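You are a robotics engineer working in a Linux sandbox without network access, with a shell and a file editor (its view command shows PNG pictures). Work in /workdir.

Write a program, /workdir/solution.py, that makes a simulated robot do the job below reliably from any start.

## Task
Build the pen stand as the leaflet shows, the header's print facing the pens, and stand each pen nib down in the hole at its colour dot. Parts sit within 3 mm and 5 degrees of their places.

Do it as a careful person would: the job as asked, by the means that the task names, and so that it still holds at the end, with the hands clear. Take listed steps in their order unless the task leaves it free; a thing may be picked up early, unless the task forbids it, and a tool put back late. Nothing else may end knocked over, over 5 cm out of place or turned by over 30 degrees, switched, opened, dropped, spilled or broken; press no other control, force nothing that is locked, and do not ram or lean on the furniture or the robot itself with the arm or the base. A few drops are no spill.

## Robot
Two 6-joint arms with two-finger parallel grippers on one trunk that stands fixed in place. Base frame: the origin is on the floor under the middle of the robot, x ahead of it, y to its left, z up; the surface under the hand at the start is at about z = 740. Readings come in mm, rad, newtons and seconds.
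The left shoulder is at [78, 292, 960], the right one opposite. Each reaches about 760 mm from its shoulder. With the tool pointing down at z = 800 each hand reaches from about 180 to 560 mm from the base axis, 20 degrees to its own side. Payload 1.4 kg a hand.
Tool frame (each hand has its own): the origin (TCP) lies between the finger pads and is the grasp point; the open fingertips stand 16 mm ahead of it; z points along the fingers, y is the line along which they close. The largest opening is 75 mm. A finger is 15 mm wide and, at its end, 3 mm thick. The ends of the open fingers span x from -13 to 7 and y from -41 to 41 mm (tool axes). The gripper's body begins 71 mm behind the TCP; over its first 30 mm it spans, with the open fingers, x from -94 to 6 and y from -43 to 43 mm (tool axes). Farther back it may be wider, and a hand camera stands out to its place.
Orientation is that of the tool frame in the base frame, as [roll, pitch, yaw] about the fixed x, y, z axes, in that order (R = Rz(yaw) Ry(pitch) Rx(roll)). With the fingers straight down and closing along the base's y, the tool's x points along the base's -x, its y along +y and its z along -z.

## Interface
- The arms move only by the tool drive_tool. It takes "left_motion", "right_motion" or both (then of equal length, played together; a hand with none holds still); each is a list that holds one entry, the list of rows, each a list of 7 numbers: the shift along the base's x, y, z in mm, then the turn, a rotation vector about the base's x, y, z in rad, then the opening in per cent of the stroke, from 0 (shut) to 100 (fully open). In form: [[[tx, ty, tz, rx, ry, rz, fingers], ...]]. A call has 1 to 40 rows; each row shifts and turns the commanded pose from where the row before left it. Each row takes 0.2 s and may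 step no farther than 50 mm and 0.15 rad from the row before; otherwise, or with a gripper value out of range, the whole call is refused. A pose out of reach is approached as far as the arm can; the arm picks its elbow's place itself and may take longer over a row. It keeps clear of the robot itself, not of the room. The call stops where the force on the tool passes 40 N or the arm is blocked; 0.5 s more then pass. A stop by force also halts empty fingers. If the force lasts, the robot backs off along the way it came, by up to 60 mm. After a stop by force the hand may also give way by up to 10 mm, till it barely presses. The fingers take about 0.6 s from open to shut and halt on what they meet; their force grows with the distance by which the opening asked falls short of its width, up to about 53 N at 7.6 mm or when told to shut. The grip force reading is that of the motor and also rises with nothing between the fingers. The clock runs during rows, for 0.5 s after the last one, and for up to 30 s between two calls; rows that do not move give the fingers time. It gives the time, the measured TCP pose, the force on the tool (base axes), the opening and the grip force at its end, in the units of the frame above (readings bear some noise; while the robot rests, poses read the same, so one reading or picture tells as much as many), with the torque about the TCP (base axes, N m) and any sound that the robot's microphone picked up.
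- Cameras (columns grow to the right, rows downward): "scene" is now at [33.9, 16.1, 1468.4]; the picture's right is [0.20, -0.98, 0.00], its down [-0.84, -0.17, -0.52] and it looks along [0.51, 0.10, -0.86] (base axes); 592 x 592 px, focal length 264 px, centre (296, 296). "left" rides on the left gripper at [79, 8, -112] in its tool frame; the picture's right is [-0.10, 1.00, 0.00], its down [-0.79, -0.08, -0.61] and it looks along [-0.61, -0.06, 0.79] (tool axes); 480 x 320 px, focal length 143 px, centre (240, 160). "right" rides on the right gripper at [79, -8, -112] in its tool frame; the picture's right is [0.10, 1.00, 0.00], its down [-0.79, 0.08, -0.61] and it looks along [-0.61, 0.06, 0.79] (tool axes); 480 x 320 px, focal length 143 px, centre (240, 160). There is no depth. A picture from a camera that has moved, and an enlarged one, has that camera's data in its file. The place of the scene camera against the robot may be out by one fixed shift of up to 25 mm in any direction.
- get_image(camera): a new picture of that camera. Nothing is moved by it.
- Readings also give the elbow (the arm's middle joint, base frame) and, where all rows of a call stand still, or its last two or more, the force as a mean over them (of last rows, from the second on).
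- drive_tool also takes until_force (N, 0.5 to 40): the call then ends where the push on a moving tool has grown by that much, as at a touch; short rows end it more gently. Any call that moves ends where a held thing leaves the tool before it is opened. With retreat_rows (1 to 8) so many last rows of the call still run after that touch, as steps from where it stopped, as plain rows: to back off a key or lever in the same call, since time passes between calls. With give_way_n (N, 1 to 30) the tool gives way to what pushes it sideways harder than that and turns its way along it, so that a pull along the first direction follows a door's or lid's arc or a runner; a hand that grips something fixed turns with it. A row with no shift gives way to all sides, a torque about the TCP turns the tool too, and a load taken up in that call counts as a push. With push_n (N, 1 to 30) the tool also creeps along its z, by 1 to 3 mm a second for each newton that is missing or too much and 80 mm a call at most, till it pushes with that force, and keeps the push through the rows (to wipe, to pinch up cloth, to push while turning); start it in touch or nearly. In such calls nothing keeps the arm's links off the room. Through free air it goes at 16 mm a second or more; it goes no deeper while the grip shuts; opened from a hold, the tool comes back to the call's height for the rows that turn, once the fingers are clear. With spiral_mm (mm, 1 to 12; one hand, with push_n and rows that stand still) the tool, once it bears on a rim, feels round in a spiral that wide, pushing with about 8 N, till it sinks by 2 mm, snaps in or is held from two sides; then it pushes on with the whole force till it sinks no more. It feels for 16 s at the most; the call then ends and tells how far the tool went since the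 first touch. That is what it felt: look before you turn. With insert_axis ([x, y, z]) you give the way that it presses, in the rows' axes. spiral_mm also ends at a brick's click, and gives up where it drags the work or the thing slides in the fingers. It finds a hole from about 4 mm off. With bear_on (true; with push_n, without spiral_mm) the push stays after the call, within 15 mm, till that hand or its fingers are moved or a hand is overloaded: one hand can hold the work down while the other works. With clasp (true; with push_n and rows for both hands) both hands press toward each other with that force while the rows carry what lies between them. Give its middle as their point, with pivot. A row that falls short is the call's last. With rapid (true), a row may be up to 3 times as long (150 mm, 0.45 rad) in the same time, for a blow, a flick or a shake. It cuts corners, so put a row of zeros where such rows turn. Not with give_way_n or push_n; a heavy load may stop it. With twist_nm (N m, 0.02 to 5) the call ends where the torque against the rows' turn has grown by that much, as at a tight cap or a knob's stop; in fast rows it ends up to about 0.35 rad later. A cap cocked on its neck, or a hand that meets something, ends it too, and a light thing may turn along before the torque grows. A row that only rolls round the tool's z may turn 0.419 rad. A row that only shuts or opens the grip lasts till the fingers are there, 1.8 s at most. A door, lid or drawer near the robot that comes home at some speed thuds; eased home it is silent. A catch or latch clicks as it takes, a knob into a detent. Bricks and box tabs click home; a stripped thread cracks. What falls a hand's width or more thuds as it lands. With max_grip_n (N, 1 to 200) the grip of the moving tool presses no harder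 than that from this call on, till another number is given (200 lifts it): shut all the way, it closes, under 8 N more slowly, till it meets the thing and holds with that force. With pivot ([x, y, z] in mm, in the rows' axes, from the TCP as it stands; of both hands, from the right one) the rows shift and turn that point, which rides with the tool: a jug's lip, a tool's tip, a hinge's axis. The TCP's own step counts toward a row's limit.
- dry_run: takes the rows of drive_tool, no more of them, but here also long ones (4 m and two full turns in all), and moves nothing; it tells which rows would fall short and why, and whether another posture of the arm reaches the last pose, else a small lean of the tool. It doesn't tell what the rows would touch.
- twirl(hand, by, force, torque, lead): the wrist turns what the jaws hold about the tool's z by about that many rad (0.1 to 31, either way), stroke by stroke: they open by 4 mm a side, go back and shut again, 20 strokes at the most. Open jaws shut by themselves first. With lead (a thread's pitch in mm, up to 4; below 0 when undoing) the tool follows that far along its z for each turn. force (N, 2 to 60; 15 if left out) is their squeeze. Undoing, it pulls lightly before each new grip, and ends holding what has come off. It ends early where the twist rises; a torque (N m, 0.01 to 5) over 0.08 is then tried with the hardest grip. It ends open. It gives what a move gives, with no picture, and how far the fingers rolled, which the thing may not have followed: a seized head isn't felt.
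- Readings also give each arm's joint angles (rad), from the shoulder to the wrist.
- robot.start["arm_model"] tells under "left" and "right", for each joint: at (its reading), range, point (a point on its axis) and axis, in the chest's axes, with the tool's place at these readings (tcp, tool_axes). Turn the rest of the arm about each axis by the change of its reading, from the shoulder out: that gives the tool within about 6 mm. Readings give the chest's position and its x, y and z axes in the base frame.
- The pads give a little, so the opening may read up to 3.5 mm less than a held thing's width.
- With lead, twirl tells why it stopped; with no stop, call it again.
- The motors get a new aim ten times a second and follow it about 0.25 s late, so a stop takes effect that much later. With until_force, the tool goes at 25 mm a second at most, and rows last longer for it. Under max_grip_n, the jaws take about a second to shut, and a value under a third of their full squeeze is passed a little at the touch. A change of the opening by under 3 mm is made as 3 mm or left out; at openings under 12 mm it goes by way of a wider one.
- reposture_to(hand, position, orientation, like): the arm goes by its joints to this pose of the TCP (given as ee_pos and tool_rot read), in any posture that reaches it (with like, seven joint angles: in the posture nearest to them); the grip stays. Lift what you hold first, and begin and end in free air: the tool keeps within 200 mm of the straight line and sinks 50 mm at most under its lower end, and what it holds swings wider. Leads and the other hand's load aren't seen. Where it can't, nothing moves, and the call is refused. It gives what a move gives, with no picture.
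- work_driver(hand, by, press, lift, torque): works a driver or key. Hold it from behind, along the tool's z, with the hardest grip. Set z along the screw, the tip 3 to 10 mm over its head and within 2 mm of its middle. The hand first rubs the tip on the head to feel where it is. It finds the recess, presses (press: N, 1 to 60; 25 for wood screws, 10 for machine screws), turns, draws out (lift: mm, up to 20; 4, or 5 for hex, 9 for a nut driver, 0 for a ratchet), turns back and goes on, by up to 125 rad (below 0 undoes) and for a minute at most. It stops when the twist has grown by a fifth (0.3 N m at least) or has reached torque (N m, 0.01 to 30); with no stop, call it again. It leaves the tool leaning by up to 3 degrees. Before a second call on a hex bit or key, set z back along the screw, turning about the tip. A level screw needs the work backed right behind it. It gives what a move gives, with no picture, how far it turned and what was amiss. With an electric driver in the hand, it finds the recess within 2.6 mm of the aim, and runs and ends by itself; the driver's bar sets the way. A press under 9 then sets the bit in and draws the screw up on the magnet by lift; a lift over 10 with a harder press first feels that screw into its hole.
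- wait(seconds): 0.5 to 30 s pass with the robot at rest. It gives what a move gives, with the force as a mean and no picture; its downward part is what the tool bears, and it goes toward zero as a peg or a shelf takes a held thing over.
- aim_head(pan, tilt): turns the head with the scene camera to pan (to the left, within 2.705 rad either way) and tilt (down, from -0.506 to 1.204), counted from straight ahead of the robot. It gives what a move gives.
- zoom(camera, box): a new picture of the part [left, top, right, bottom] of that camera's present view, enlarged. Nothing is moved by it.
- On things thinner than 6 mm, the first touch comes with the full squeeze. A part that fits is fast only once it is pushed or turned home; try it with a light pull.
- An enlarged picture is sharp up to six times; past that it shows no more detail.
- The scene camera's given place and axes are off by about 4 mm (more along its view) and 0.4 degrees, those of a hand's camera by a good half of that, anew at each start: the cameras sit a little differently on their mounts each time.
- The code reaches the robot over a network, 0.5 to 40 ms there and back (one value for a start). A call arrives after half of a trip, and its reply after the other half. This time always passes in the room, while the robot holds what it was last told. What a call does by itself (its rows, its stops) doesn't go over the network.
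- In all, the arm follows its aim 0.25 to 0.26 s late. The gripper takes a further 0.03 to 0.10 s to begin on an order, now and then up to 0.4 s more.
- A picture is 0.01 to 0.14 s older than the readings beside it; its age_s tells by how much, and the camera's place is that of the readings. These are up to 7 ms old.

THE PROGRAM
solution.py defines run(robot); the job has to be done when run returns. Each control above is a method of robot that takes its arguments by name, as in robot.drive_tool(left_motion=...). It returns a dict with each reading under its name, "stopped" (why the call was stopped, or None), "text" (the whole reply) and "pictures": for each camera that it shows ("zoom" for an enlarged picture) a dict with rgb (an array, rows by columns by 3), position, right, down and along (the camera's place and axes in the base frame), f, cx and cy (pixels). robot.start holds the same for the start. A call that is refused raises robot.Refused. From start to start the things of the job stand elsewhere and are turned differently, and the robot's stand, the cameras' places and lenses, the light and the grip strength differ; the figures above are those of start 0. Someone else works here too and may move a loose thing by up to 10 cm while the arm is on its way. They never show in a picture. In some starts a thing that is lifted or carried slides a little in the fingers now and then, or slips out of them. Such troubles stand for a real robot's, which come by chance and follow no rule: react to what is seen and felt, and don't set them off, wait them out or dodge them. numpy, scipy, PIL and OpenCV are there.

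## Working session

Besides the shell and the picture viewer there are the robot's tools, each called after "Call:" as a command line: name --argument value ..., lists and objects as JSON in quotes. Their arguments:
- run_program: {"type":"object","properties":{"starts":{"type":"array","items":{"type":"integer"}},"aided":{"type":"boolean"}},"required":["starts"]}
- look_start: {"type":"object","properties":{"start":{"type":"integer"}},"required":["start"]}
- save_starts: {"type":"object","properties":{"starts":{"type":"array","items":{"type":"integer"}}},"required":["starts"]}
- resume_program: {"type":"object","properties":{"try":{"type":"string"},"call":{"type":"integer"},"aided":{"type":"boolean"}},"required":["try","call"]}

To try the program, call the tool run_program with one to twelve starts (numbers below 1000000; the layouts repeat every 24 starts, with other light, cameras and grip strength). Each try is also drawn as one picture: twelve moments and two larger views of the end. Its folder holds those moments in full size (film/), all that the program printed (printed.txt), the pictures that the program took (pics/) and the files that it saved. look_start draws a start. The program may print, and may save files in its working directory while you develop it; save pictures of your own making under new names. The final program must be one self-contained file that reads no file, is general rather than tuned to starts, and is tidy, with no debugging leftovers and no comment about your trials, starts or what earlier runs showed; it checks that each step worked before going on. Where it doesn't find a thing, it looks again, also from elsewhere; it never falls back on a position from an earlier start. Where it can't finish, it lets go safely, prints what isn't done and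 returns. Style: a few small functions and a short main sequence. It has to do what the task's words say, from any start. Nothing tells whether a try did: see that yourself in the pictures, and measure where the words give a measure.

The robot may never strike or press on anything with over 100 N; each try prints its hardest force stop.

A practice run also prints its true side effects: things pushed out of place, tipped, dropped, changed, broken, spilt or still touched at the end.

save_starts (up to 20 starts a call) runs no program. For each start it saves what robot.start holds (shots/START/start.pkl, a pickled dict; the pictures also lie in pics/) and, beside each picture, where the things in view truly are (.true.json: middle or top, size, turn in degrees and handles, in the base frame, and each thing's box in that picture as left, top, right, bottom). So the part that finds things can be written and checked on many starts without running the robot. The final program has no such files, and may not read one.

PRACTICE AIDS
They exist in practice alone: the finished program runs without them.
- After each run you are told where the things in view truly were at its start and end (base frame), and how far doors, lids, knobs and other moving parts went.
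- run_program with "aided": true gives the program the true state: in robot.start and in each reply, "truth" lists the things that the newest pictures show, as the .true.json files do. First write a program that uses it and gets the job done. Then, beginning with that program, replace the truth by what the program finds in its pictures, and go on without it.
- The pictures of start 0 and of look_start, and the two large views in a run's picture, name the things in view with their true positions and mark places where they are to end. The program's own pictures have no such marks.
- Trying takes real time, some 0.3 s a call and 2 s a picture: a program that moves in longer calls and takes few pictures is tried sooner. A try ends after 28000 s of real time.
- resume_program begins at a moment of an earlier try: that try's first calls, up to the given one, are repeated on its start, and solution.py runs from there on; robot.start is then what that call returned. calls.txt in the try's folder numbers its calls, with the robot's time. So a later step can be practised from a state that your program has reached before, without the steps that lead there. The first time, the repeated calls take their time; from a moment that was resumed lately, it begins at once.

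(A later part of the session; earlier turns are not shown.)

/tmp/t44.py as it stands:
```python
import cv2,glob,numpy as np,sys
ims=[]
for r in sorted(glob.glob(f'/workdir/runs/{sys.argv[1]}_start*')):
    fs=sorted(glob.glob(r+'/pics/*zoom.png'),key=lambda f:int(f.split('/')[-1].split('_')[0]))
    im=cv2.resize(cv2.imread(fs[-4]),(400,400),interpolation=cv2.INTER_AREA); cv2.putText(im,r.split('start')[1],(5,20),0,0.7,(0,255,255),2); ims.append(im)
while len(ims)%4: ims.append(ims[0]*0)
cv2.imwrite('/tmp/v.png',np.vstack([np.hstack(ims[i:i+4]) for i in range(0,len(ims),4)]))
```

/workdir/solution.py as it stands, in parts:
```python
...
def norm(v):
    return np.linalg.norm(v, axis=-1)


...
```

Call:
run_program --starts '[132,133,134,135,136,137,138,139,140,141,142,143]' --aided false

```text
start 132: the program ran to its end; ended at 977 s after 626 calls; force stops 0; side effects: none; picture: runs/044_start132/film.png
truly, at the start (base frame, mm): pen stand base middle [501.0, -52.0, 751.0], turned -115.0 degrees; side panel middle [353.0, 162.0, 809.0], turned 27.0 degrees; side panel middle [402.0, 186.0, 809.0], turned -153.0 degrees; header board middle [456.0, 224.0, 871.0], turned -63.0 degrees; step block middle [300.0, -44.0, 763.0], turned 156.0 degrees; three-hole plate middle [398.0, -330.0, 757.0], turned -87.0 degrees; two-hole plate middle [318.0, -335.0, 757.0], turned -87.0 degrees; stick pen middle [491.0, -305.0, 820.0], turned -88.0 degrees; stick pen middle [493.0, -347.0, 820.0], turned -88.0 degrees; stick pen middle [495.0, -389.0, 820.0], turned -88.0 degrees; stick pen middle [497.0, -431.0, 820.0], turned -88.0 degrees; stick pen middle [499.0, -473.0, 820.0], turned -88.0 degrees; slotted block middle [403.0, 196.0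, 753.0], turned -63.0 degrees; plate rest middle [358.0, -333.0, 747.0], turned -87.0 degrees; pen block middle [495.0, -387.0, 760.0], turned -87.0 degrees
truly, at the end (base frame, mm): pen stand base middle [453.0, -63.0, 751.0], turned -83.0 degrees; side panel middle [453.0, -143.0, 805.0], turned -83.0 degrees; side panel middle [434.0, 15.0, 805.0], turned -83.0 degrees; header board middle [509.0, -56.0, 867.0], turned -83.0 degrees; step block middle [471.0, -61.0, 779.0], turned 97.0 degrees; three-hole plate middle [415.0, -67.0, 815.0], turned -83.0 degrees; two-hole plate middle [471.0, -61.0, 857.0], turned -83.0 degrees; stick pen middle [466.0, -31.0, 858.0], turned -38.0 degrees; stick pen middle [420.0, -112.0, 818.0], turned -52.0 degrees; stick pen middle [410.0, -21.0, 818.0], turned -38.0 degrees; stick pen middle [475.0, -91.0, 858.0], turned -38.0 degrees; stick pen middle [416.0, -66.0, 818.0], turned -23.0 degrees; plate rest middle [358.0, -333.0, 747.0], turned -87.0 degrees; pen block middle [494.0, -387.0, 760.0], turned -87.0 degrees
The pen stand is built and filled.

start 133: the program ran to its end; ended at 879 s after 548 calls; force stops 0; side effects: none; picture: runs/044_start133/film.png
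truly, at the start (base frame, mm): pen stand base middle [451.0, -35.0, 751.0], turned -169.0 degrees; side panel middle [410.0, 201.0, 809.0], turned 23.0 degrees; side panel middle [461.0, 220.0, 809.0], turned -157.0 degrees; header board middle [518.0, 254.0, 871.0], turned -67.0 degrees; step block middle [275.0, -34.0, 763.0], turned 111.0 degrees; three-hole plate middle [371.0, -259.0, 757.0], turned -99.0 degrees; two-hole plate middle [292.0, -247.0, 757.0], turned -99.0 degrees; stick pen middle [508.0, -263.0, 820.0], turned -69.0 degrees; stick pen middle [524.0, -302.0, 820.0], turned -69.0 degrees; stick pen middle [539.0, -341.0, 820.0], turned -69.0 degrees; stick pen middle [554.0, -380.0, 820.0], turned -69.0 degrees; stick pen middle [570.0, -419.0, 820.0], turned -69.0 degrees; slotted block middle [462.0, 231.0, 753.0], turned -67.0 degrees; plate rest middle [332.0, -253.0, 747.0], turned -99.0 degrees; pen block middle [538.0, -340.0, 760.0], turned -69.0 degrees
truly, at the end (base frame, mm): pen stand base middle [399.0, -26.0, 751.0], turned -75.0 degrees; side panel middle [411.0, -106.0, 805.0], turned -74.0 degrees; side panel middle [369.0, 48.0, 805.0], turned -74.0 degrees; header board middle [453.0, -11.0, 867.0], turned -75.0 degrees; step block middle [416.0, -22.0, 779.0], turned 105.0 degrees; three-hole plate middle [362.0, -37.0, 815.0], turned -74.0 degrees; two-hole plate middle [416.0, -21.0, 857.0], turned -75.0 degrees; stick pen middle [408.0, 8.0, 858.0], turned -30.0 degrees; stick pen middle [374.0, -81.0, 818.0], turned 1.0 degrees; stick pen middle [350.0, 8.0, 818.0], turned -15.0 degrees; stick pen middle [424.0, -50.0, 858.0], turned -29.0 degrees; stick pen middle [361.0, -36.0, 818.0], turned -14.0 degrees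; plate rest middle [332.0, -253.0, 747.0], turned -99.0 degrees
The pen stand is built and filled.

start 134: the program ran to its end; ended at 962 s after 604 calls; force stops 0; side effects: none; picture: runs/044_start134/film.png
truly, at the start (base frame, mm): pen stand base middle [422.0, -42.0, 751.0], turned 159.0 degrees; side panel middle [318.0, 270.0, 809.0], turned -11.0 degrees; side panel middle [372.0, 257.0, 809.0], turned 169.0 degrees; header board middle [438.0, 253.0, 871.0], turned -101.0 degrees; step block middle [245.0, 71.0, 763.0], turned 70.0 degrees; three-hole plate middle [333.0, -342.0, 757.0], turned -96.0 degrees; two-hole plate middle [253.0, -334.0, 757.0], turned -96.0 degrees; stick pen middle [442.0, -264.0, 820.0], turned -76.0 degrees; stick pen middle [452.0, -305.0, 820.0], turned -76.0 degrees; stick pen middle [462.0, -346.0, 820.0], turned -76.0 degrees; stick pen middle [472.0, -386.0, 820.0], turned -76.0 degrees; stick pen middle [482.0, -427.0, 820.0], turned -76.0 degrees; slotted block middle [379.0, 265.0, 753.0], turned -101.0 degrees; plate rest middle [293.0, -338.0, 747.0], turned -96.0 degrees; pen block middle [461.0, -344.0, 760.0], turned -76.0 degrees
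truly, at the end (base frame, mm): pen stand base middle [415.0, -29.0, 751.0], turned -83.0 degrees; side panel middle [414.0, -109.0, 805.0], turned -84.0 degrees; side panel middle [396.0, 50.0, 805.0], turned -84.0 degrees; header board middle [470.0, -22.0, 867.0], turned -84.0 degrees; step block middle [433.0, -26.0, 779.0], turned 96.0 degrees; three-hole plate middle [376.0, -33.0, 815.0], turned 97.0 degrees; two-hole plate middle [432.0, -27.0, 857.0], turned -83.0 degrees; stick pen middle [428.0, 3.0, 858.0], turned -38.0 degrees; stick pen middle [381.0, -79.0, 818.0], turned -38.0 degrees; stick pen middle [370.0, 13.0, 818.0], turned -23.0 degrees; stick pen middle [435.0, -57.0, 858.0], turned -24.0 degrees; stick pen middle [376.0, -33.0, 818.0], turned -8.0 degrees; plate rest middle [293.0, -338.0, 747.0], turned -96.0 degrees; slotted block middle [378.0, 264.0, 753.0], turned -102.0 degrees; pen block middle [461.0, -344.0, 760.0], turned -76.0 degrees; long ruler middle [408.0, 787.0, 867.0], turned -96.0 degrees
The pen stand is built and filled.

start 135: the program ran to its end; ended at 1000 s after 600 calls; force stops 0; side effects: none; picture: runs/044_start135/film.png
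truly, at the start (base frame, mm): pen stand base middle [468.0, 96.0, 751.0], turned -25.0 degrees; side panel middle [317.0, 393.0, 809.0], turned -8.0 degrees; side panel middle [372.0, 384.0, 809.0], turned 172.0 degrees; header board middle [438.0, 384.0, 871.0], turned -98.0 degrees; step block middle [288.0, 52.0, 763.0], turned 85.0 degrees; three-hole plate middle [404.0, -126.0, 757.0], turned -87.0 degrees; two-hole plate middle [324.0, -129.0, 757.0], turned -87.0 degrees; stick pen middle [528.0, -71.0, 820.0], turned -102.0 degrees; stick pen middle [520.0, -112.0, 820.0], turned -102.0 degrees; stick pen middle [511.0, -153.0, 820.0], turned -102.0 degrees; stick pen middle [502.0, -194.0, 820.0], turned -102.0 degrees; stick pen middle [493.0, -235.0, 820.0], turned -102.0 degrees; slotted block middle [378.0, 392.0, 753.0], turned -98.0 degrees; plate rest middle [364.0, -128.0, 747.0], turned -87.0 degrees; pen block middle [511.0, -151.0, 760.0], turned -102.0 degrees
truly, at the end (base frame, mm): pen stand base middle [480.0, 140.0, 751.0], turned -84.0 degrees; side panel middle [480.0, 60.0, 805.0], turned -84.0 degrees; side panel middle [464.0, 219.0, 805.0], turned -84.0 degrees; header board middle [536.0, 146.0, 867.0], turned -84.0 degrees; step block middle [498.0, 142.0, 779.0], turned 96.0 degrees; three-hole plate middle [443.0, 136.0, 815.0], turned -84.0 degrees; two-hole plate middle [499.0, 142.0, 857.0], turned -84.0 degrees; stick pen middle [496.0, 172.0, 858.0], turned -85.0 degrees; stick pen middle [448.0, 90.0, 818.0], turned -69.0 degrees; stick pen middle [439.0, 182.0, 818.0], turned -70.0 degrees; stick pen middle [501.0, 112.0, 858.0], turned -70.0 degrees; stick pen middle [443.0, 136.0, 818.0], turned -54.0 degrees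; slotted block middle [378.0, 391.0, 753.0], turned -98.0 degrees
Taking stock, as the base is not where it was.
The pen stand is built and filled.

start 136: the program ran to its end; ended at 896 s after 574 calls; force stops 0; side effects: none; picture: runs/044_start136/film.png
truly, at the start (base frame, mm): pen stand base middle [453.0, -60.0, 751.0], turned -103.0 degrees; side panel middle [354.0, 207.0, 809.0], turned 13.0 degrees; side panel middle [408.0, 217.0, 809.0], turned -167.0 degrees; header board middle [470.0, 241.0, 871.0], turned -77.0 degrees; step block middle [268.0, -125.0, 763.0], turned 31.0 degrees; three-hole plate middle [339.0, -319.0, 757.0], turned -84.0 degrees; two-hole plate middle [259.0, -328.0, 757.0], turned -84.0 degrees; stick pen middle [461.0, -311.0, 820.0], turned -96.0 degrees; stick pen middle [457.0, -353.0, 820.0], turned -96.0 degrees; stick pen middle [453.0, -395.0, 820.0], turned -96.0 degrees; stick pen middle [449.0, -436.0, 820.0], turned -96.0 degrees; stick pen middle [445.0, -478.0, 820.0], turned -96.0 degrees; plate rest middle [299.0, -323.0, 747.0], turned -84.0 degrees; slotted block middle [411.0, 227.0, 753.0], turned -77.0 degrees; pen block middle [453.0, -393.0, 760.0], turned -96.0 degrees
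truly, at the end (base frame, mm): pen stand base middle [425.0, -36.0, 751.0], turned -83.0 degrees; side panel middle [425.0, -116.0, 805.0], turned -83.0 degrees; side panel middle [406.0, 43.0, 805.0], turned -83.0 degrees; header board middle [481.0, -29.0, 867.0], turned -83.0 degrees; step block middle [443.0, -34.0, 779.0], turned 97.0 degrees; three-hole plate middle [387.0, -41.0, 815.0], turned -83.0 degrees; two-hole plate middle [442.0, -33.0, 857.0], turned -83.0 degrees; stick pen middle [438.0, -3.0, 858.0], turned -53.0 degrees; stick pen middle [392.0, -87.0, 818.0], turned -53.0 degrees; stick pen middle [382.0, 5.0, 818.0], turned -38.0 degrees; stick pen middle [446.0, -63.0, 858.0], turned -39.0 degrees; stick pen middle [386.0, -41.0, 818.0], turned -38.0 degrees; plate rest middle [299.0, -323.0, 747.0], turned -84.0 degrees; long ruler middle [408.0, 737.0, 867.0], turned -96.0 degrees; pen block middle [453.0, -393.0, 760.0], turned -95.0 degrees; geometry set middle [360.0, 822.0, 855.0], turned 84.0 degrees
The pen stand is built and filled.

start 137: the program ran to its end; ended at 1104 s after 673 calls; force stops 0; side effects: none; picture: runs/044_start137/film.png
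truly, at the start (base frame, mm): pen stand base middle [441.0, -83.0, 751.0], turned 164.0 degrees; side panel middle [272.0, 164.0, 809.0], turned -14.0 degrees; side panel middle [325.0, 149.0, 809.0], turned 166.0 degrees; header board middle [391.0, 142.0, 871.0], turned -104.0 degrees; step block middle [222.0, -152.0, 763.0], turned -86.0 degrees; three-hole plate middle [319.0, -393.0, 757.0], turned -96.0 degrees; two-hole plate middle [240.0, -384.0, 757.0], turned -96.0 degrees; stick pen middle [517.0, -281.0, 820.0], turned -115.0 degrees; stick pen middle [500.0, -319.0, 820.0], turned -115.0 degrees; stick pen middle [482.0, -357.0, 820.0], turned -115.0 degrees; stick pen middle [465.0, -396.0, 820.0], turned -115.0 degrees; stick pen middle [447.0, -434.0, 820.0], turned -115.0 degrees; plate rest middle [279.0, -388.0, 747.0], turned -96.0 degrees; slotted block middle [332.0, 156.0, 753.0], turned -104.0 degrees; pen block middle [483.0, -356.0, 760.0], turned -115.0 degrees
truly, at the end (base frame, mm): pen stand base middle [428.0, -99.0, 751.0], turned -84.0 degrees; side panel middle [427.0, -180.0, 805.0], turned -84.0 degrees; side panel middle [410.0, -21.0, 805.0], turned -84.0 degrees; header board middle [483.0, -94.0, 867.0], turned -84.0 degrees; step block middle [445.0, -97.0, 779.0], turned -84.0 degrees; three-hole plate middle [389.0, -103.0, 815.0], turned -84.0 degrees; two-hole plate middle [445.0, -97.0, 857.0], turned -84.0 degrees; stick pen middle [441.0, -68.0, 858.0], turned -84.0 degrees; stick pen middle [393.0, -149.0, 818.0], turned -84.0 degrees; stick pen middle [384.0, -57.0, 818.0], turned -55.0 degrees; stick pen middle [447.0, -127.0, 858.0], turned -69.0 degrees; stick pen middle [389.0, -103.0, 818.0], turned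 -54.0 degrees; plate rest middle [279.0, -388.0, 747.0], turned -96.0 degrees; long ruler middle [408.0, 737.0, 867.0], turned -96.0 degrees; pen block middle [482.0, -356.0, 760.0], turned -114.0 degrees; geometry set middle [458.0, 753.0, 855.0], turned -96.0 degrees
The pen stand is built and filled.

start 138: the program ran to its end; ended at 1046 s after 647 calls; force stops 0; side effects: none; picture: runs/044_start138/film.png
truly, at the start (base frame, mm): pen stand base middle [476.0, 100.0, 751.0], turned -179.0 degrees; side panel middle [452.0, 321.0, 809.0], turned 8.0 degrees; side panel middle [506.0, 327.0, 809.0], turned -172.0 degrees; header board middle [570.0, 346.0, 871.0], turned -82.0 degrees; step block middle [374.0, -73.0, 763.0], turned 131.0 degrees; three-hole plate middle [433.0, -293.0, 757.0], turned -101.0 degrees; two-hole plate middle [355.0, -278.0, 757.0], turned -101.0 degrees; stick pen middle [542.0, -141.0, 820.0], turned -88.0 degrees; stick pen middle [544.0, -183.0, 820.0], turned -88.0 degrees; stick pen middle [545.0, -225.0, 820.0], turned -88.0 degrees; stick pen middle [547.0, -267.0, 820.0], turned -88.0 degrees; stick pen middle [548.0, -309.0, 820.0], turned -88.0 degrees; plate rest middle [394.0, -285.0, 747.0], turned -101.0 degrees; slotted block middle [510.0, 337.0, 753.0], turned -82.0 degrees; pen block middle [545.0, -223.0, 760.0], turned -88.0 degrees
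truly, at the end (base frame, mm): pen stand base middle [439.0, 114.0, 751.0], turned -84.0 degrees; side panel middle [437.0, 33.0, 805.0], turned -84.0 degrees; side panel middle [422.0, 192.0, 805.0], turned -84.0 degrees; header board middle [494.0, 119.0, 867.0], turned -84.0 degrees; step block middle [457.0, 115.0, 779.0], turned 96.0 degrees; three-hole plate middle [400.0, 110.0, 815.0], turned -84.0 degrees; two-hole plate middle [456.0, 116.0, 857.0], turned -84.0 degrees; stick pen middle [454.0, 145.0, 858.0], turned -54.0 degrees; stick pen middle [404.0, 64.0, 818.0], turned -55.0 degrees; stick pen middle [395.0, 156.0, 818.0], turned -40.0 degrees; stick pen middle [458.0, 86.0, 858.0], turned -40.0 degrees; stick pen middle [400.0, 110.0, 818.0], turned -40.0 degrees; plate rest middle [394.0, -285.0, 747.0], turned -101.0 degrees; slotted block middle [478.0, 327.0, 753.0], turned -101.0 degrees
The pen stand is built and filled.

start 139: the program ran to its end; ended at 1065 s after 637 calls; force stops 0; side effects: none; picture: runs/044_start139/film.png
truly, at the start (base frame, mm): pen stand base middle [461.0, 9.0, 751.0], turned 97.0 degrees; side panel middle [452.0, 310.0, 809.0], turned 4.0 degrees; side panel middle [507.0, 312.0, 809.0], turned -176.0 degrees; header board middle [572.0, 326.0, 871.0], turned -86.0 degrees; step block middle [302.0, 56.0, 763.0], turned -53.0 degrees; three-hole plate middle [384.0, -284.0, 757.0], turned -106.0 degrees; two-hole plate middle [307.0, -262.0, 757.0], turned -106.0 degrees; stick pen middle [511.0, -184.0, 820.0], turned -98.0 degrees; stick pen middle [505.0, -226.0, 820.0], turned -98.0 degrees; stick pen middle [499.0, -267.0, 820.0], turned -98.0 degrees; stick pen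 middle [493.0, -309.0, 820.0], turned -98.0 degrees; stick pen middle [487.0, -350.0, 820.0], turned -98.0 degrees; plate rest middle [345.0, -273.0, 747.0], turned -106.0 degrees; slotted block middle [512.0, 321.0, 753.0], turned -86.0 degrees; pen block middle [499.0, -265.0, 760.0], turned -98.0 degrees
truly, at the end (base frame, mm): pen stand base middle [392.0, 34.0, 751.0], turned -84.0 degrees; side panel middle [392.0, -46.0, 805.0], turned -84.0 degrees; side panel middle [375.0, 113.0, 805.0], turned -84.0 degrees; header board middle [448.0, 40.0, 867.0], turned -84.0 degrees; step block middle [411.0, 36.0, 779.0], turned -84.0 degrees; three-hole plate middle [355.0, 30.0, 815.0], turned -84.0 degrees; two-hole plate middle [411.0, 36.0, 857.0], turned -84.0 degrees; stick pen middle [407.0, 65.0, 858.0], turned -54.0 degrees; stick pen middle [361.0, -15.0, 818.0], turned -54.0 degrees; stick pen middle [350.0, 75.0, 818.0], turned -53.0 degrees; stick pen middle [414.0, 6.0, 858.0], turned -54.0 degrees; stick pen middle [355.0, 30.0, 818.0], turned -38.0 degrees; plate rest middle [345.0, -273.0, 747.0], turned -106.0 degrees; slotted block middle [484.0, 319.0, 753.0], turned -105.0 degrees
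Taking stock, as the right hand stopped: row 3 (row 3: the arm would meet the other arm; short by 9.0 mm and 0.035 rad).
The pen stand is built and filled.

start 140: the program ran to its end; ended at 901 s after 548 calls; force stops 0; side effects: none; picture: runs/044_start140/film.png
truly, at the start (base frame, mm): pen stand base middle [440.0, 89.0, 751.0], turned 175.0 degrees; side panel middle [284.0, 333.0, 809.0], turned 26.0 degrees; side panel middle [335.0, 355.0, 809.0], turned -154.0 degrees; header board middle [390.0, 392.0, 871.0], turned -64.0 degrees; step block middle [245.0, 65.0, 763.0], turned -108.0 degrees; three-hole plate middle [321.0, -222.0, 757.0], turned -99.0 degrees; two-hole plate middle [242.0, -210.0, 757.0], turned -99.0 degrees; stick pen middle [490.0, -173.0, 820.0], turned -105.0 degrees; stick pen middle [480.0, -213.0, 820.0], turned -105.0 degrees; stick pen middle [469.0, -254.0, 820.0], turned -105.0 degrees; stick pen middle [459.0, -294.0, 820.0], turned -105.0 degrees; stick pen middle [448.0, -335.0, 820.0], turned -105.0 degrees; plate rest middle [281.0, -216.0, 747.0], turned -99.0 degrees; pen block middle [469.0, -252.0, 760.0], turned -105.0 degrees; slotted block middle [335.0, 366.0, 753.0], turned -64.0 degrees; leaflet middle [702.0, 170.0, 873.0], turned -94.0 degrees
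truly, at the end (base frame, mm): pen stand base middle [391.0, 73.0, 751.0], turned -84.0 degrees; side panel middle [391.0, -8.0, 805.0], turned -84.0 degrees; side panel middle [373.0, 151.0, 805.0], turned -84.0 degrees; header board middle [447.0, 79.0, 867.0], turned -84.0 degrees; step block middle [409.0, 74.0, 779.0], turned -84.0 degrees; three-hole plate middle [353.0, 69.0, 815.0], turned -84.0 degrees; two-hole plate middle [409.0, 74.0, 857.0], turned -84.0 degrees; stick pen middle [405.0, 104.0, 858.0], turned -69.0 degrees; stick pen middle [358.0, 24.0, 818.0], turned -69.0 degrees; stick pen middle [348.0, 114.0, 818.0], turned -54.0 degrees; stick pen middle [412.0, 44.0, 858.0], turned -39.0 degrees; stick pen middle [353.0, 69.0, 818.0], turned -39.0 degrees; slotted block middle [335.0, 366.0, 753.0], turned -64.0 degrees; plate rest middle [281.0, -216.0, 747.0], turned -99.0 degrees; pen block middle [468.0, -252.0, 760.0], turned -105.0 degrees
The pen stand is built and filled.

start 141: the program ran to its end; ended at 983 s after 619 calls; force stops 0; side effects: none; picture: runs/044_start141/film.png
truly, at the start (base frame, mm): pen stand base middle [493.0, 47.0, 751.0], turned -169.0 degrees; side panel middle [334.0, 273.0, 809.0], turned -20.0 degrees; side panel middle [385.0, 252.0, 809.0], turned 160.0 degrees; header board middle [450.0, 239.0, 871.0], turned -110.0 degrees; step block middle [317.0, 8.0, 763.0], turned 95.0 degrees; three-hole plate middle [468.0, -207.0, 757.0], turned -82.0 degrees; two-hole plate middle [389.0, -218.0, 757.0], turned -82.0 degrees; stick pen middle [561.0, -109.0, 820.0], turned -91.0 degrees; stick pen middle [561.0, -151.0, 820.0], turned -91.0 degrees; stick pen middle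 [560.0, -193.0, 820.0], turned -91.0 degrees; stick pen middle [560.0, -235.0, 820.0], turned -91.0 degrees; stick pen middle [560.0, -277.0, 820.0], turned -91.0 degrees; plate rest middle [428.0, -213.0, 747.0], turned -82.0 degrees; slotted block middle [393.0, 259.0, 753.0], turned -110.0 degrees; pen block middle [560.0, -191.0, 760.0], turned -91.0 degrees
truly, at the end (base frame, mm): pen stand base middle [424.0, 26.0, 751.0], turned -84.0 degrees; side panel middle [423.0, -54.0, 805.0], turned -84.0 degrees; side panel middle [407.0, 105.0, 805.0], turned -84.0 degrees; header board middle [480.0, 32.0, 867.0], turned -84.0 degrees; step block middle [442.0, 28.0, 779.0], turned 96.0 degrees; three-hole plate middle [386.0, 22.0, 815.0], turned -84.0 degrees; two-hole plate middle [442.0, 28.0, 857.0], turned -84.0 degrees; stick pen middle [439.0, 57.0, 858.0], turned -69.0 degrees; stick pen middle [391.0, -24.0, 818.0], turned -68.0 degrees; stick pen middle [382.0, 67.0, 818.0], turned -54.0 degrees; stick pen middle [445.0, -3.0, 858.0], turned -54.0 degrees; stick pen middle [387.0, 23.0, 818.0], turned -39.0 degrees; slotted block middle [393.0, 259.0, 753.0], turned -110.0 degrees; plate rest middle [428.0, -212.0, 747.0], turned -82.0 degrees
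The pen stand is built and filled.

start 142: the program ran to its end; ended at 1000 s after 607 calls; force stops 0; side effects: none; picture: runs/044_start142/film.png
truly, at the start (base frame, mm): pen stand base middle [431.0, 92.0, 751.0], turned -79.0 degrees; side panel middle [352.0, 339.0, 809.0], turned 7.0 degrees; side panel middle [407.0, 344.0, 809.0], turned -173.0 degrees; header board middle [471.0, 360.0, 871.0], turned -83.0 degrees; step block middle [255.0, 71.0, 763.0], turned -30.0 degrees; three-hole plate middle [366.0, -258.0, 757.0], turned -101.0 degrees; two-hole plate middle [288.0, -242.0, 757.0], turned -101.0 degrees; stick pen middle [470.0, -133.0, 820.0], turned -78.0 degrees; stick pen middle [479.0, -174.0, 820.0], turned -78.0 degrees; stick pen middle [488.0, -215.0, 820.0], turned -78.0 degrees; stick pen middle [496.0, -256.0, 820.0], turned -78.0 degrees; stick pen middle [505.0, -297.0, 820.0], turned -78.0 degrees; plate rest middle [327.0, -250.0, 747.0], turned -101.0 degrees; slotted block middle [411.0, 353.0, 753.0], turned -83.0 degrees; pen block middle [487.0, -213.0, 760.0], turned -78.0 degrees
truly, at the end (base frame, mm): pen stand base middle [437.0, 50.0, 751.0], turned -84.0 degrees; side panel middle [436.0, -31.0, 805.0], turned -84.0 degrees; side panel middle [420.0, 129.0, 805.0], turned -84.0 degrees; header board middle [493.0, 56.0, 867.0], turned -84.0 degrees; step block middle [455.0, 52.0, 779.0], turned -84.0 degrees; three-hole plate middle [399.0, 46.0, 815.0], turned -84.0 degrees; two-hole plate middle [455.0, 52.0, 857.0], turned -84.0 degrees; stick pen middle [452.0, 81.0, 858.0], turned -53.0 degrees; stick pen middle [403.0, 0.0, 818.0], turned -54.0 degrees; stick pen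 middle [395.0, 91.0, 818.0], turned -39.0 degrees; stick pen middle [457.0, 22.0, 858.0], turned -25.0 degrees; stick pen middle [400.0, 46.0, 818.0], turned -24.0 degrees; slotted block middle [412.0, 353.0, 753.0], turned -65.0 degrees; plate rest middle [327.0, -250.0, 747.0], turned -101.0 degrees
The pen stand is built and filled.

start 143: the program ran to its end; ended at 945 s after 588 calls; force stops 0; side effects: none; picture: runs/044_start143/film.png
truly, at the start (base frame, mm): pen stand base middle [489.0, 49.0, 751.0], turned -78.0 degrees; side panel middle [430.0, 313.0, 809.0], turned 7.0 degrees; side panel middle [485.0, 318.0, 809.0], turned -173.0 degrees; header board middle [549.0, 335.0, 871.0], turned -83.0 degrees; step block middle [319.0, 50.0, 763.0], turned -110.0 degrees; three-hole plate middle [381.0, -203.0, 757.0], turned -93.0 degrees; two-hole plate middle [301.0, -198.0, 757.0], turned -93.0 degrees; stick pen middle [557.0, -167.0, 820.0], turned -107.0 degrees; stick pen middle [544.0, -207.0, 820.0], turned -107.0 degrees; stick pen middle [532.0, -247.0, 820.0], turned -107.0 degrees; stick pen middle [519.0, -287.0, 820.0], turned -107.0 degrees; stick pen middle [507.0, -327.0, 820.0], turned -107.0 degrees; plate rest middle [341.0, -200.0, 747.0], turned -93.0 degrees; pen block middle [532.0, -245.0, 760.0], turned -107.0 degrees; slotted block middle [489.0, 327.0, 753.0], turned -83.0 degrees
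truly, at the end (base frame, mm): pen stand base middle [458.0, 85.0, 751.0], turned -94.0 degrees; side panel middle [444.0, 5.0, 805.0], turned -94.0 degrees; side panel middle [454.0, 165.0, 805.0], turned -93.0 degrees; header board middle [514.0, 81.0, 867.0], turned -93.0 degrees; step block middle [476.0, 83.0, 779.0], turned -94.0 degrees; three-hole plate middle [420.0, 87.0, 815.0], turned -94.0 degrees; two-hole plate middle [476.0, 83.0, 857.0], turned -93.0 degrees; stick pen middle [478.0, 113.0, 858.0], turned -79.0 degrees; stick pen middle [416.0, 41.0, 818.0], turned -79.0 degrees; stick pen middle [422.0, 134.0, 818.0], turned -63.0 degrees; stick pen middle [474.0, 54.0, 858.0], turned -62.0 degrees; stick pen middle [421.0, 87.0, 818.0], turned -49.0 degrees; plate rest middle [341.0, -200.0, 747.0], turned -93.0 degrees
The pen stand is built and filled.
```

```bash
cd /workdir; cat > /tmp/t45.py <<'EOF'
import numpy as np
E={132:[(453,-63,-83),(453,-143),(434,15),(509,-56),(471,-61),(415,-67),(471,-61),(466,-31),(420,-112),(410,-21),(475,-91),(416,-66)],
133:[(399,-26,-75),(411,-106),(369,48),(453,-11),(416,-22),(362,-37),(416,-21),(408,8),(374,-81),(350,8),(424,-50),(361,-36)],
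134:[(415,-29,-83),(414,-109),(396,50),(470,-22),(433,-26),(376,-33),(432,-27),(428,3),(381,-79),(370,13),(435,-57),(376,-33)],
135:[(480,140,-84),(480,60),(464,219),(536,146),(498,142),(443,136),(499,142),(496,172),(448,90),(439,182),(501,112),(443,136)],
136:[(425,-36,-83),(425,-116),(406,43),(481,-29),(443,-34),(387,-41),(442,-33),(438,-3),(392,-87),(382,5),(446,-63),(386,-41)],
137:[(428,-99,-84),(427,-180),(410,-21),(483,-94),(445,-97),(389,-103),(445,-97),(441,-68),(393,-149),(384,-57),(447,-127),(389,-103)],
138:[(439,114,-84),(437,33),(422,192),(494,119),(457,115),(400,110),(456,116),(454,145),(404,64),(395,156),(458,86),(400,110)],
139:[(392,34,-84),(392,-46),(375,113),(448,40),(411,36),(355,30),(411,36),(407,65),(361,-15),(350,75),(414,6),(355,30)],
140:[(391,73,-84),(391,-8),(373,151),(447,79),(409,74),(353,69),(409,74),(405,104),(358,24),(348,114),(412,44),(353,69)],
141:[(424,26,-84),(423,-54),(407,105),(480,32),(442,28),(386,22),(442,28),(439,57),(391,-24),(382,67),(445,-3),(387,23)],
142:[(437,50,-84),(436,-31),(420,129),(493,56),(455,52),(399,46),(455,52),(452,81),(403,0),(395,91),(457,22),(400,46)],
143:[(458,85,-94),(444,5),(454,165),(514,81),(476,83),(420,87),(476,83),(478,113),(416,41),(422,134),(474,54),(421,87)]}
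N=np.array([(80,-9),(-80,-9),(0,56),(0,18),(0,-38),(0,18),(-30,18),(46,-38),(-46,-38),(30,18),(0,-38)])
m=0
for s,e in E.items():
    x,y,a=e[0]; a=np.radians(a); R=np.array([[np.cos(a),-np.sin(a)],[np.sin(a),np.cos(a)]])
    d=np.linalg.norm((np.array(e[1:])-(x,y))@R-N,axis=1); m=max(m,d.max())
    print(s,np.round(d,1))
print(m)
EOF
python3 /tmp/t45.py; python3 /tmp/t44.py 044; cmp solution.py /tmp/final_v1.py && cmp solution.py runs/044_start143/solution.py && echo same
```

```text
132 [1.  0.4 0.5 0.2 0.7 0.2 1.2 1.6 1.  0.6 1.8]
133 [0.4 1.1 0.5 0.8 1.2 0.5 0.7 0.8 0.7 0.4 1.3]
134 [1.9 0.8 0.6 0.8 1.4 0.9 1.2 1.9 1.9 1.6 1.4]
135 [0.8 1.4 0.3 0.2 0.8 1.1 1.3 1.  1.6 0.1 0.8]
136 [1.  0.8 0.5 0.2 0.5 1.2 1.6 1.1 0.3 0.8 1.3]
137 [0.6 0.9 1.1 0.9 1.2 0.9 1.9 2.  1.4 2.  1.2]
138 [1.5 0.7 1.1 0.9 1.2 0.9 0.8 2.  1.4 2.  1.2]
139 [0.8 0.5 0.3 1.1 0.8 1.1 0.8 2.1 1.  1.  0.8]
140 [0.8 0.9 0.3 0.9 0.2 0.9 1.  0.7 0.9 1.  0.2]
141 [0.6 0.5 0.3 0.2 0.2 0.2 0.8 0.3 1.  1.  1.3]
142 [0.6 0.5 0.3 0.2 0.2 0.2 0.8 1.1 1.  1.  0.8]
143 [1.  0.7 0.2 0.7 0.7 0.7 0.7 1.2 1.4 0.2 1.1]
2.11018724827395
same
```

View /tmp/v.png

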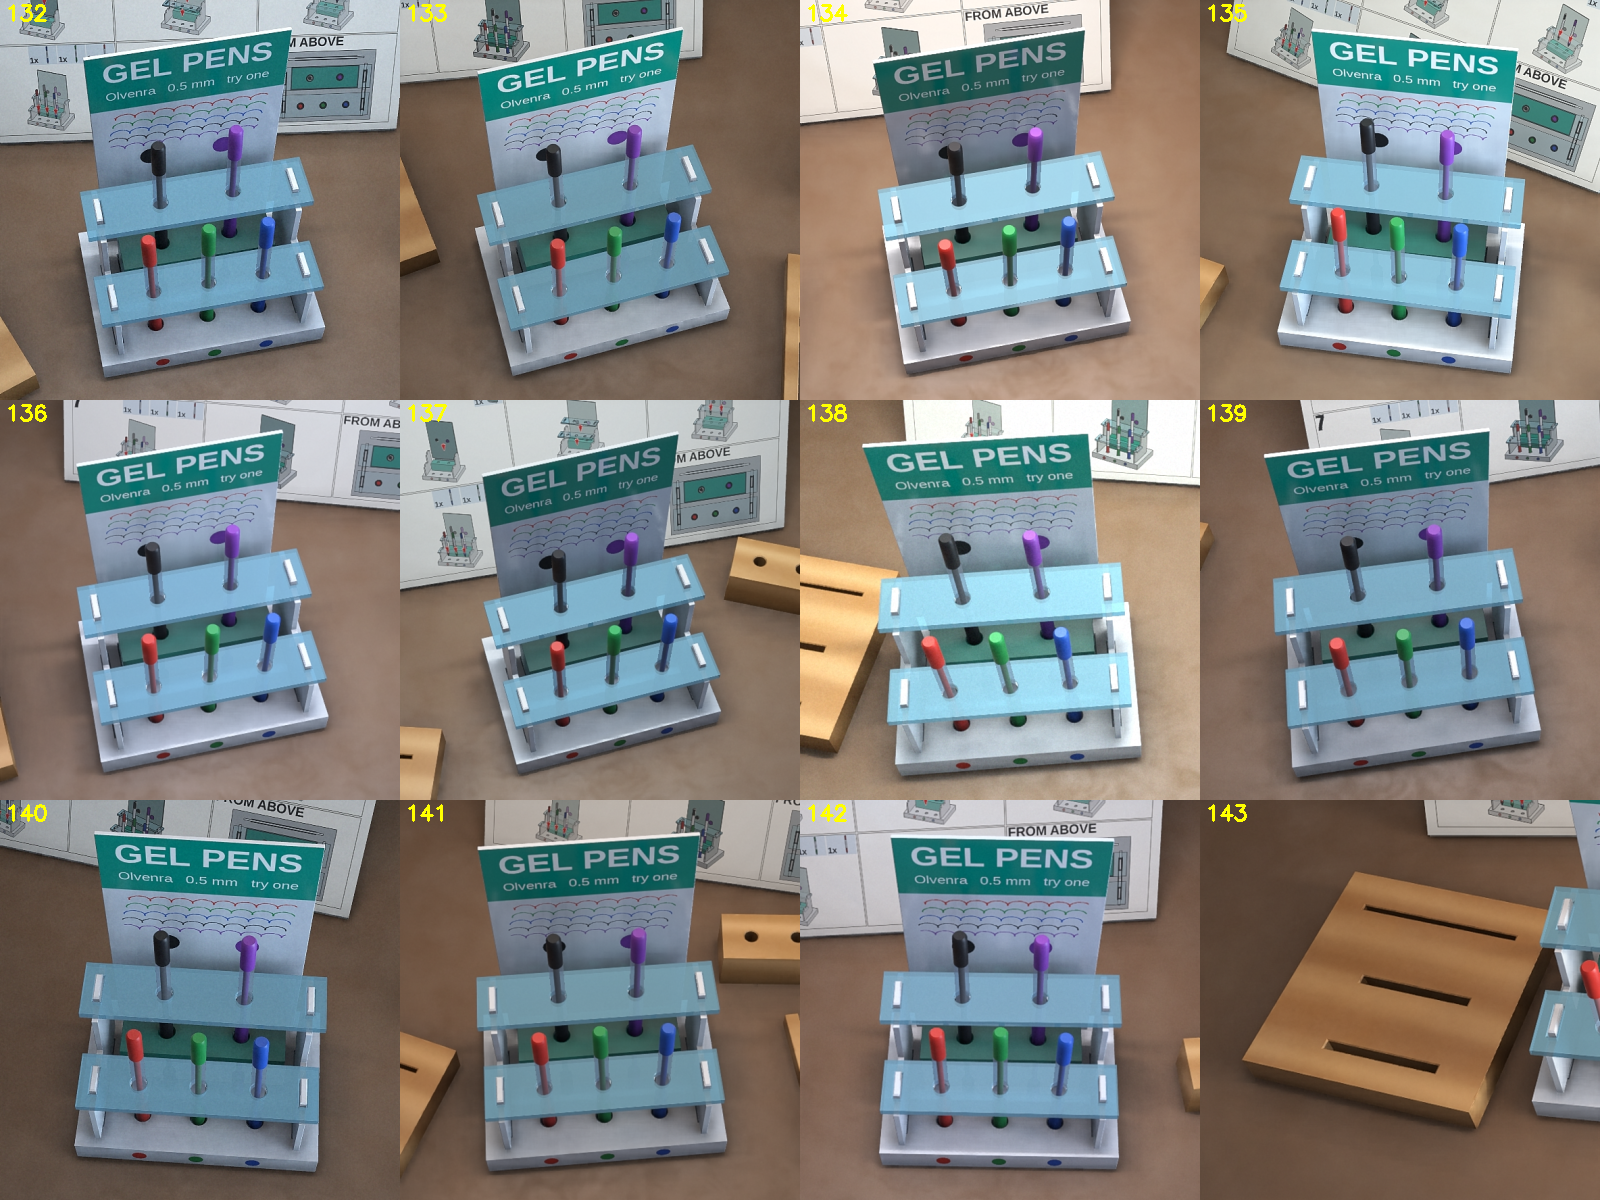

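View /workdir/runs/044_start143/film.png

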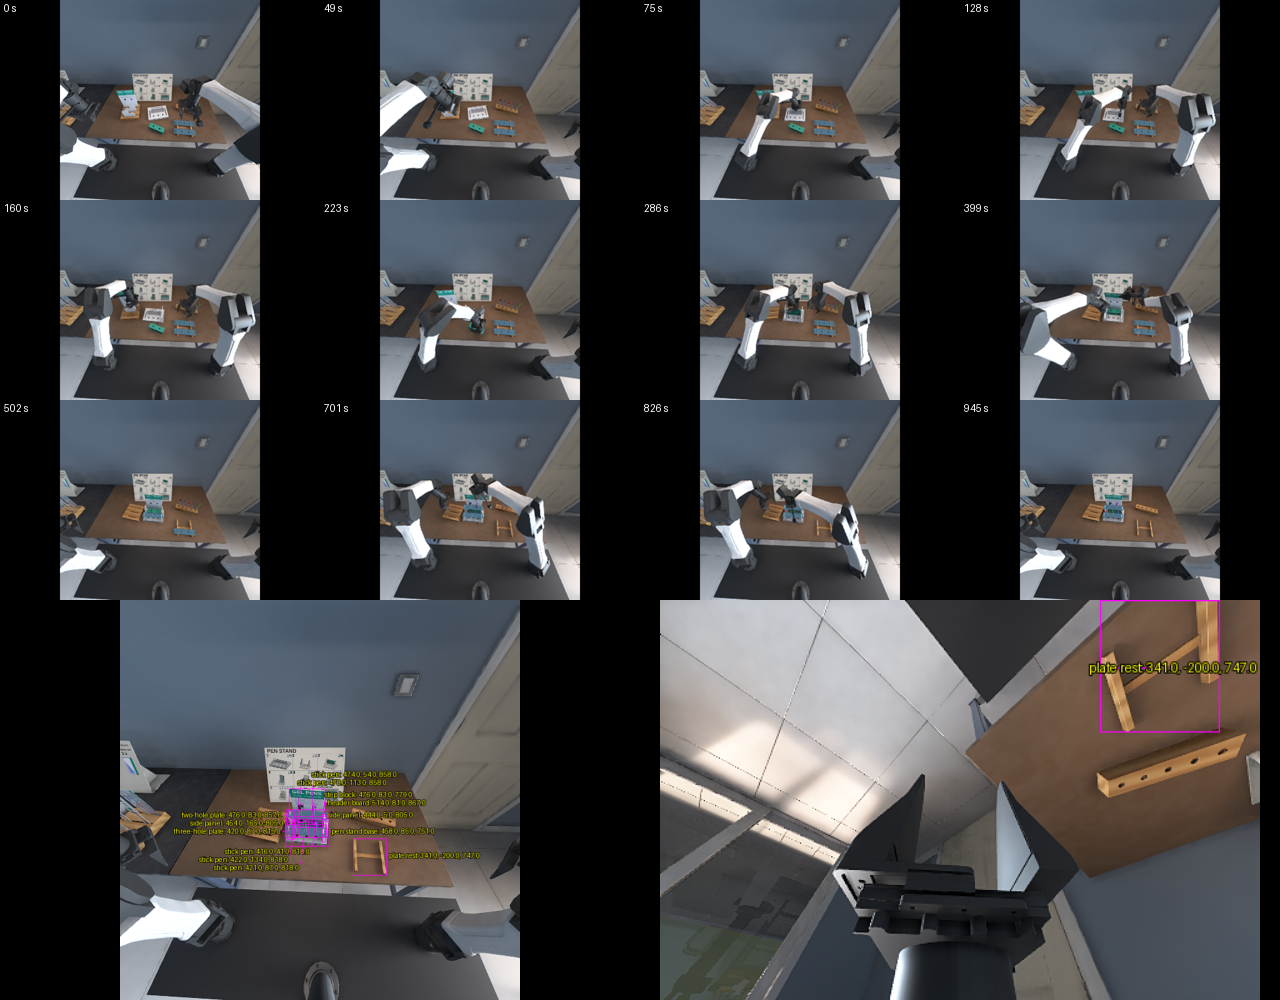

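```bash
cd /workdir; python3 - <<'EOF'
import cv2,glob,numpy as np
fs=sorted(glob.glob('runs/044_start143/pics/*zoom.png'),key=lambda f:int(f.split('/')[-1].split('_')[0]))[-6:]
ims=[cv2.resize(cv2.imread(f),(450,450),interpolation=cv2.INTER_AREA) for f in fs]
cv2.imwrite('/tmp/v143.png',np.vstack([np.hstack(ims[:3]),np.hstack(ims[3:])]))
EOF
```

```text
(no output)
```

View /tmp/v143.png

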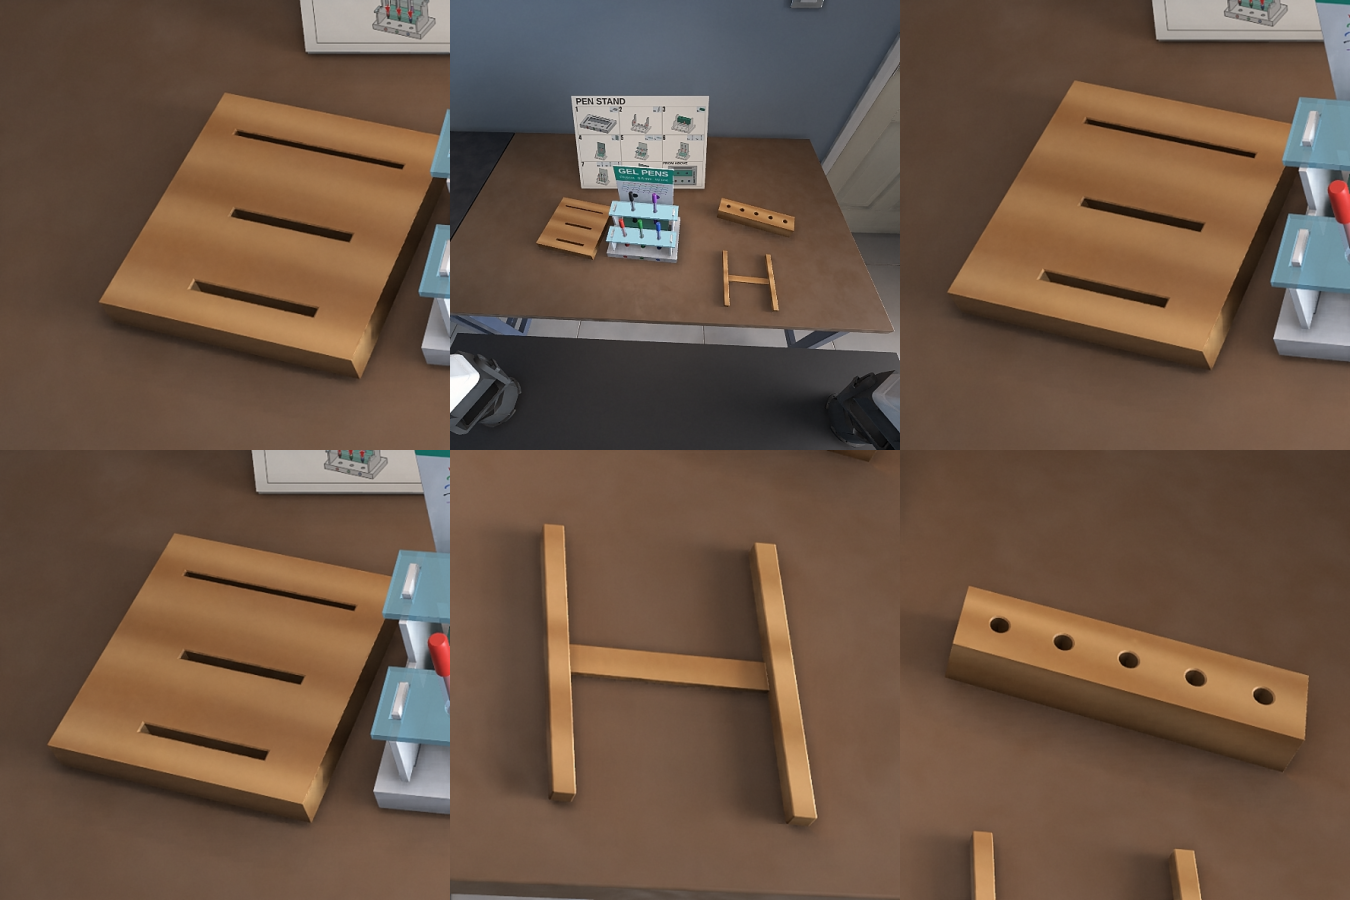

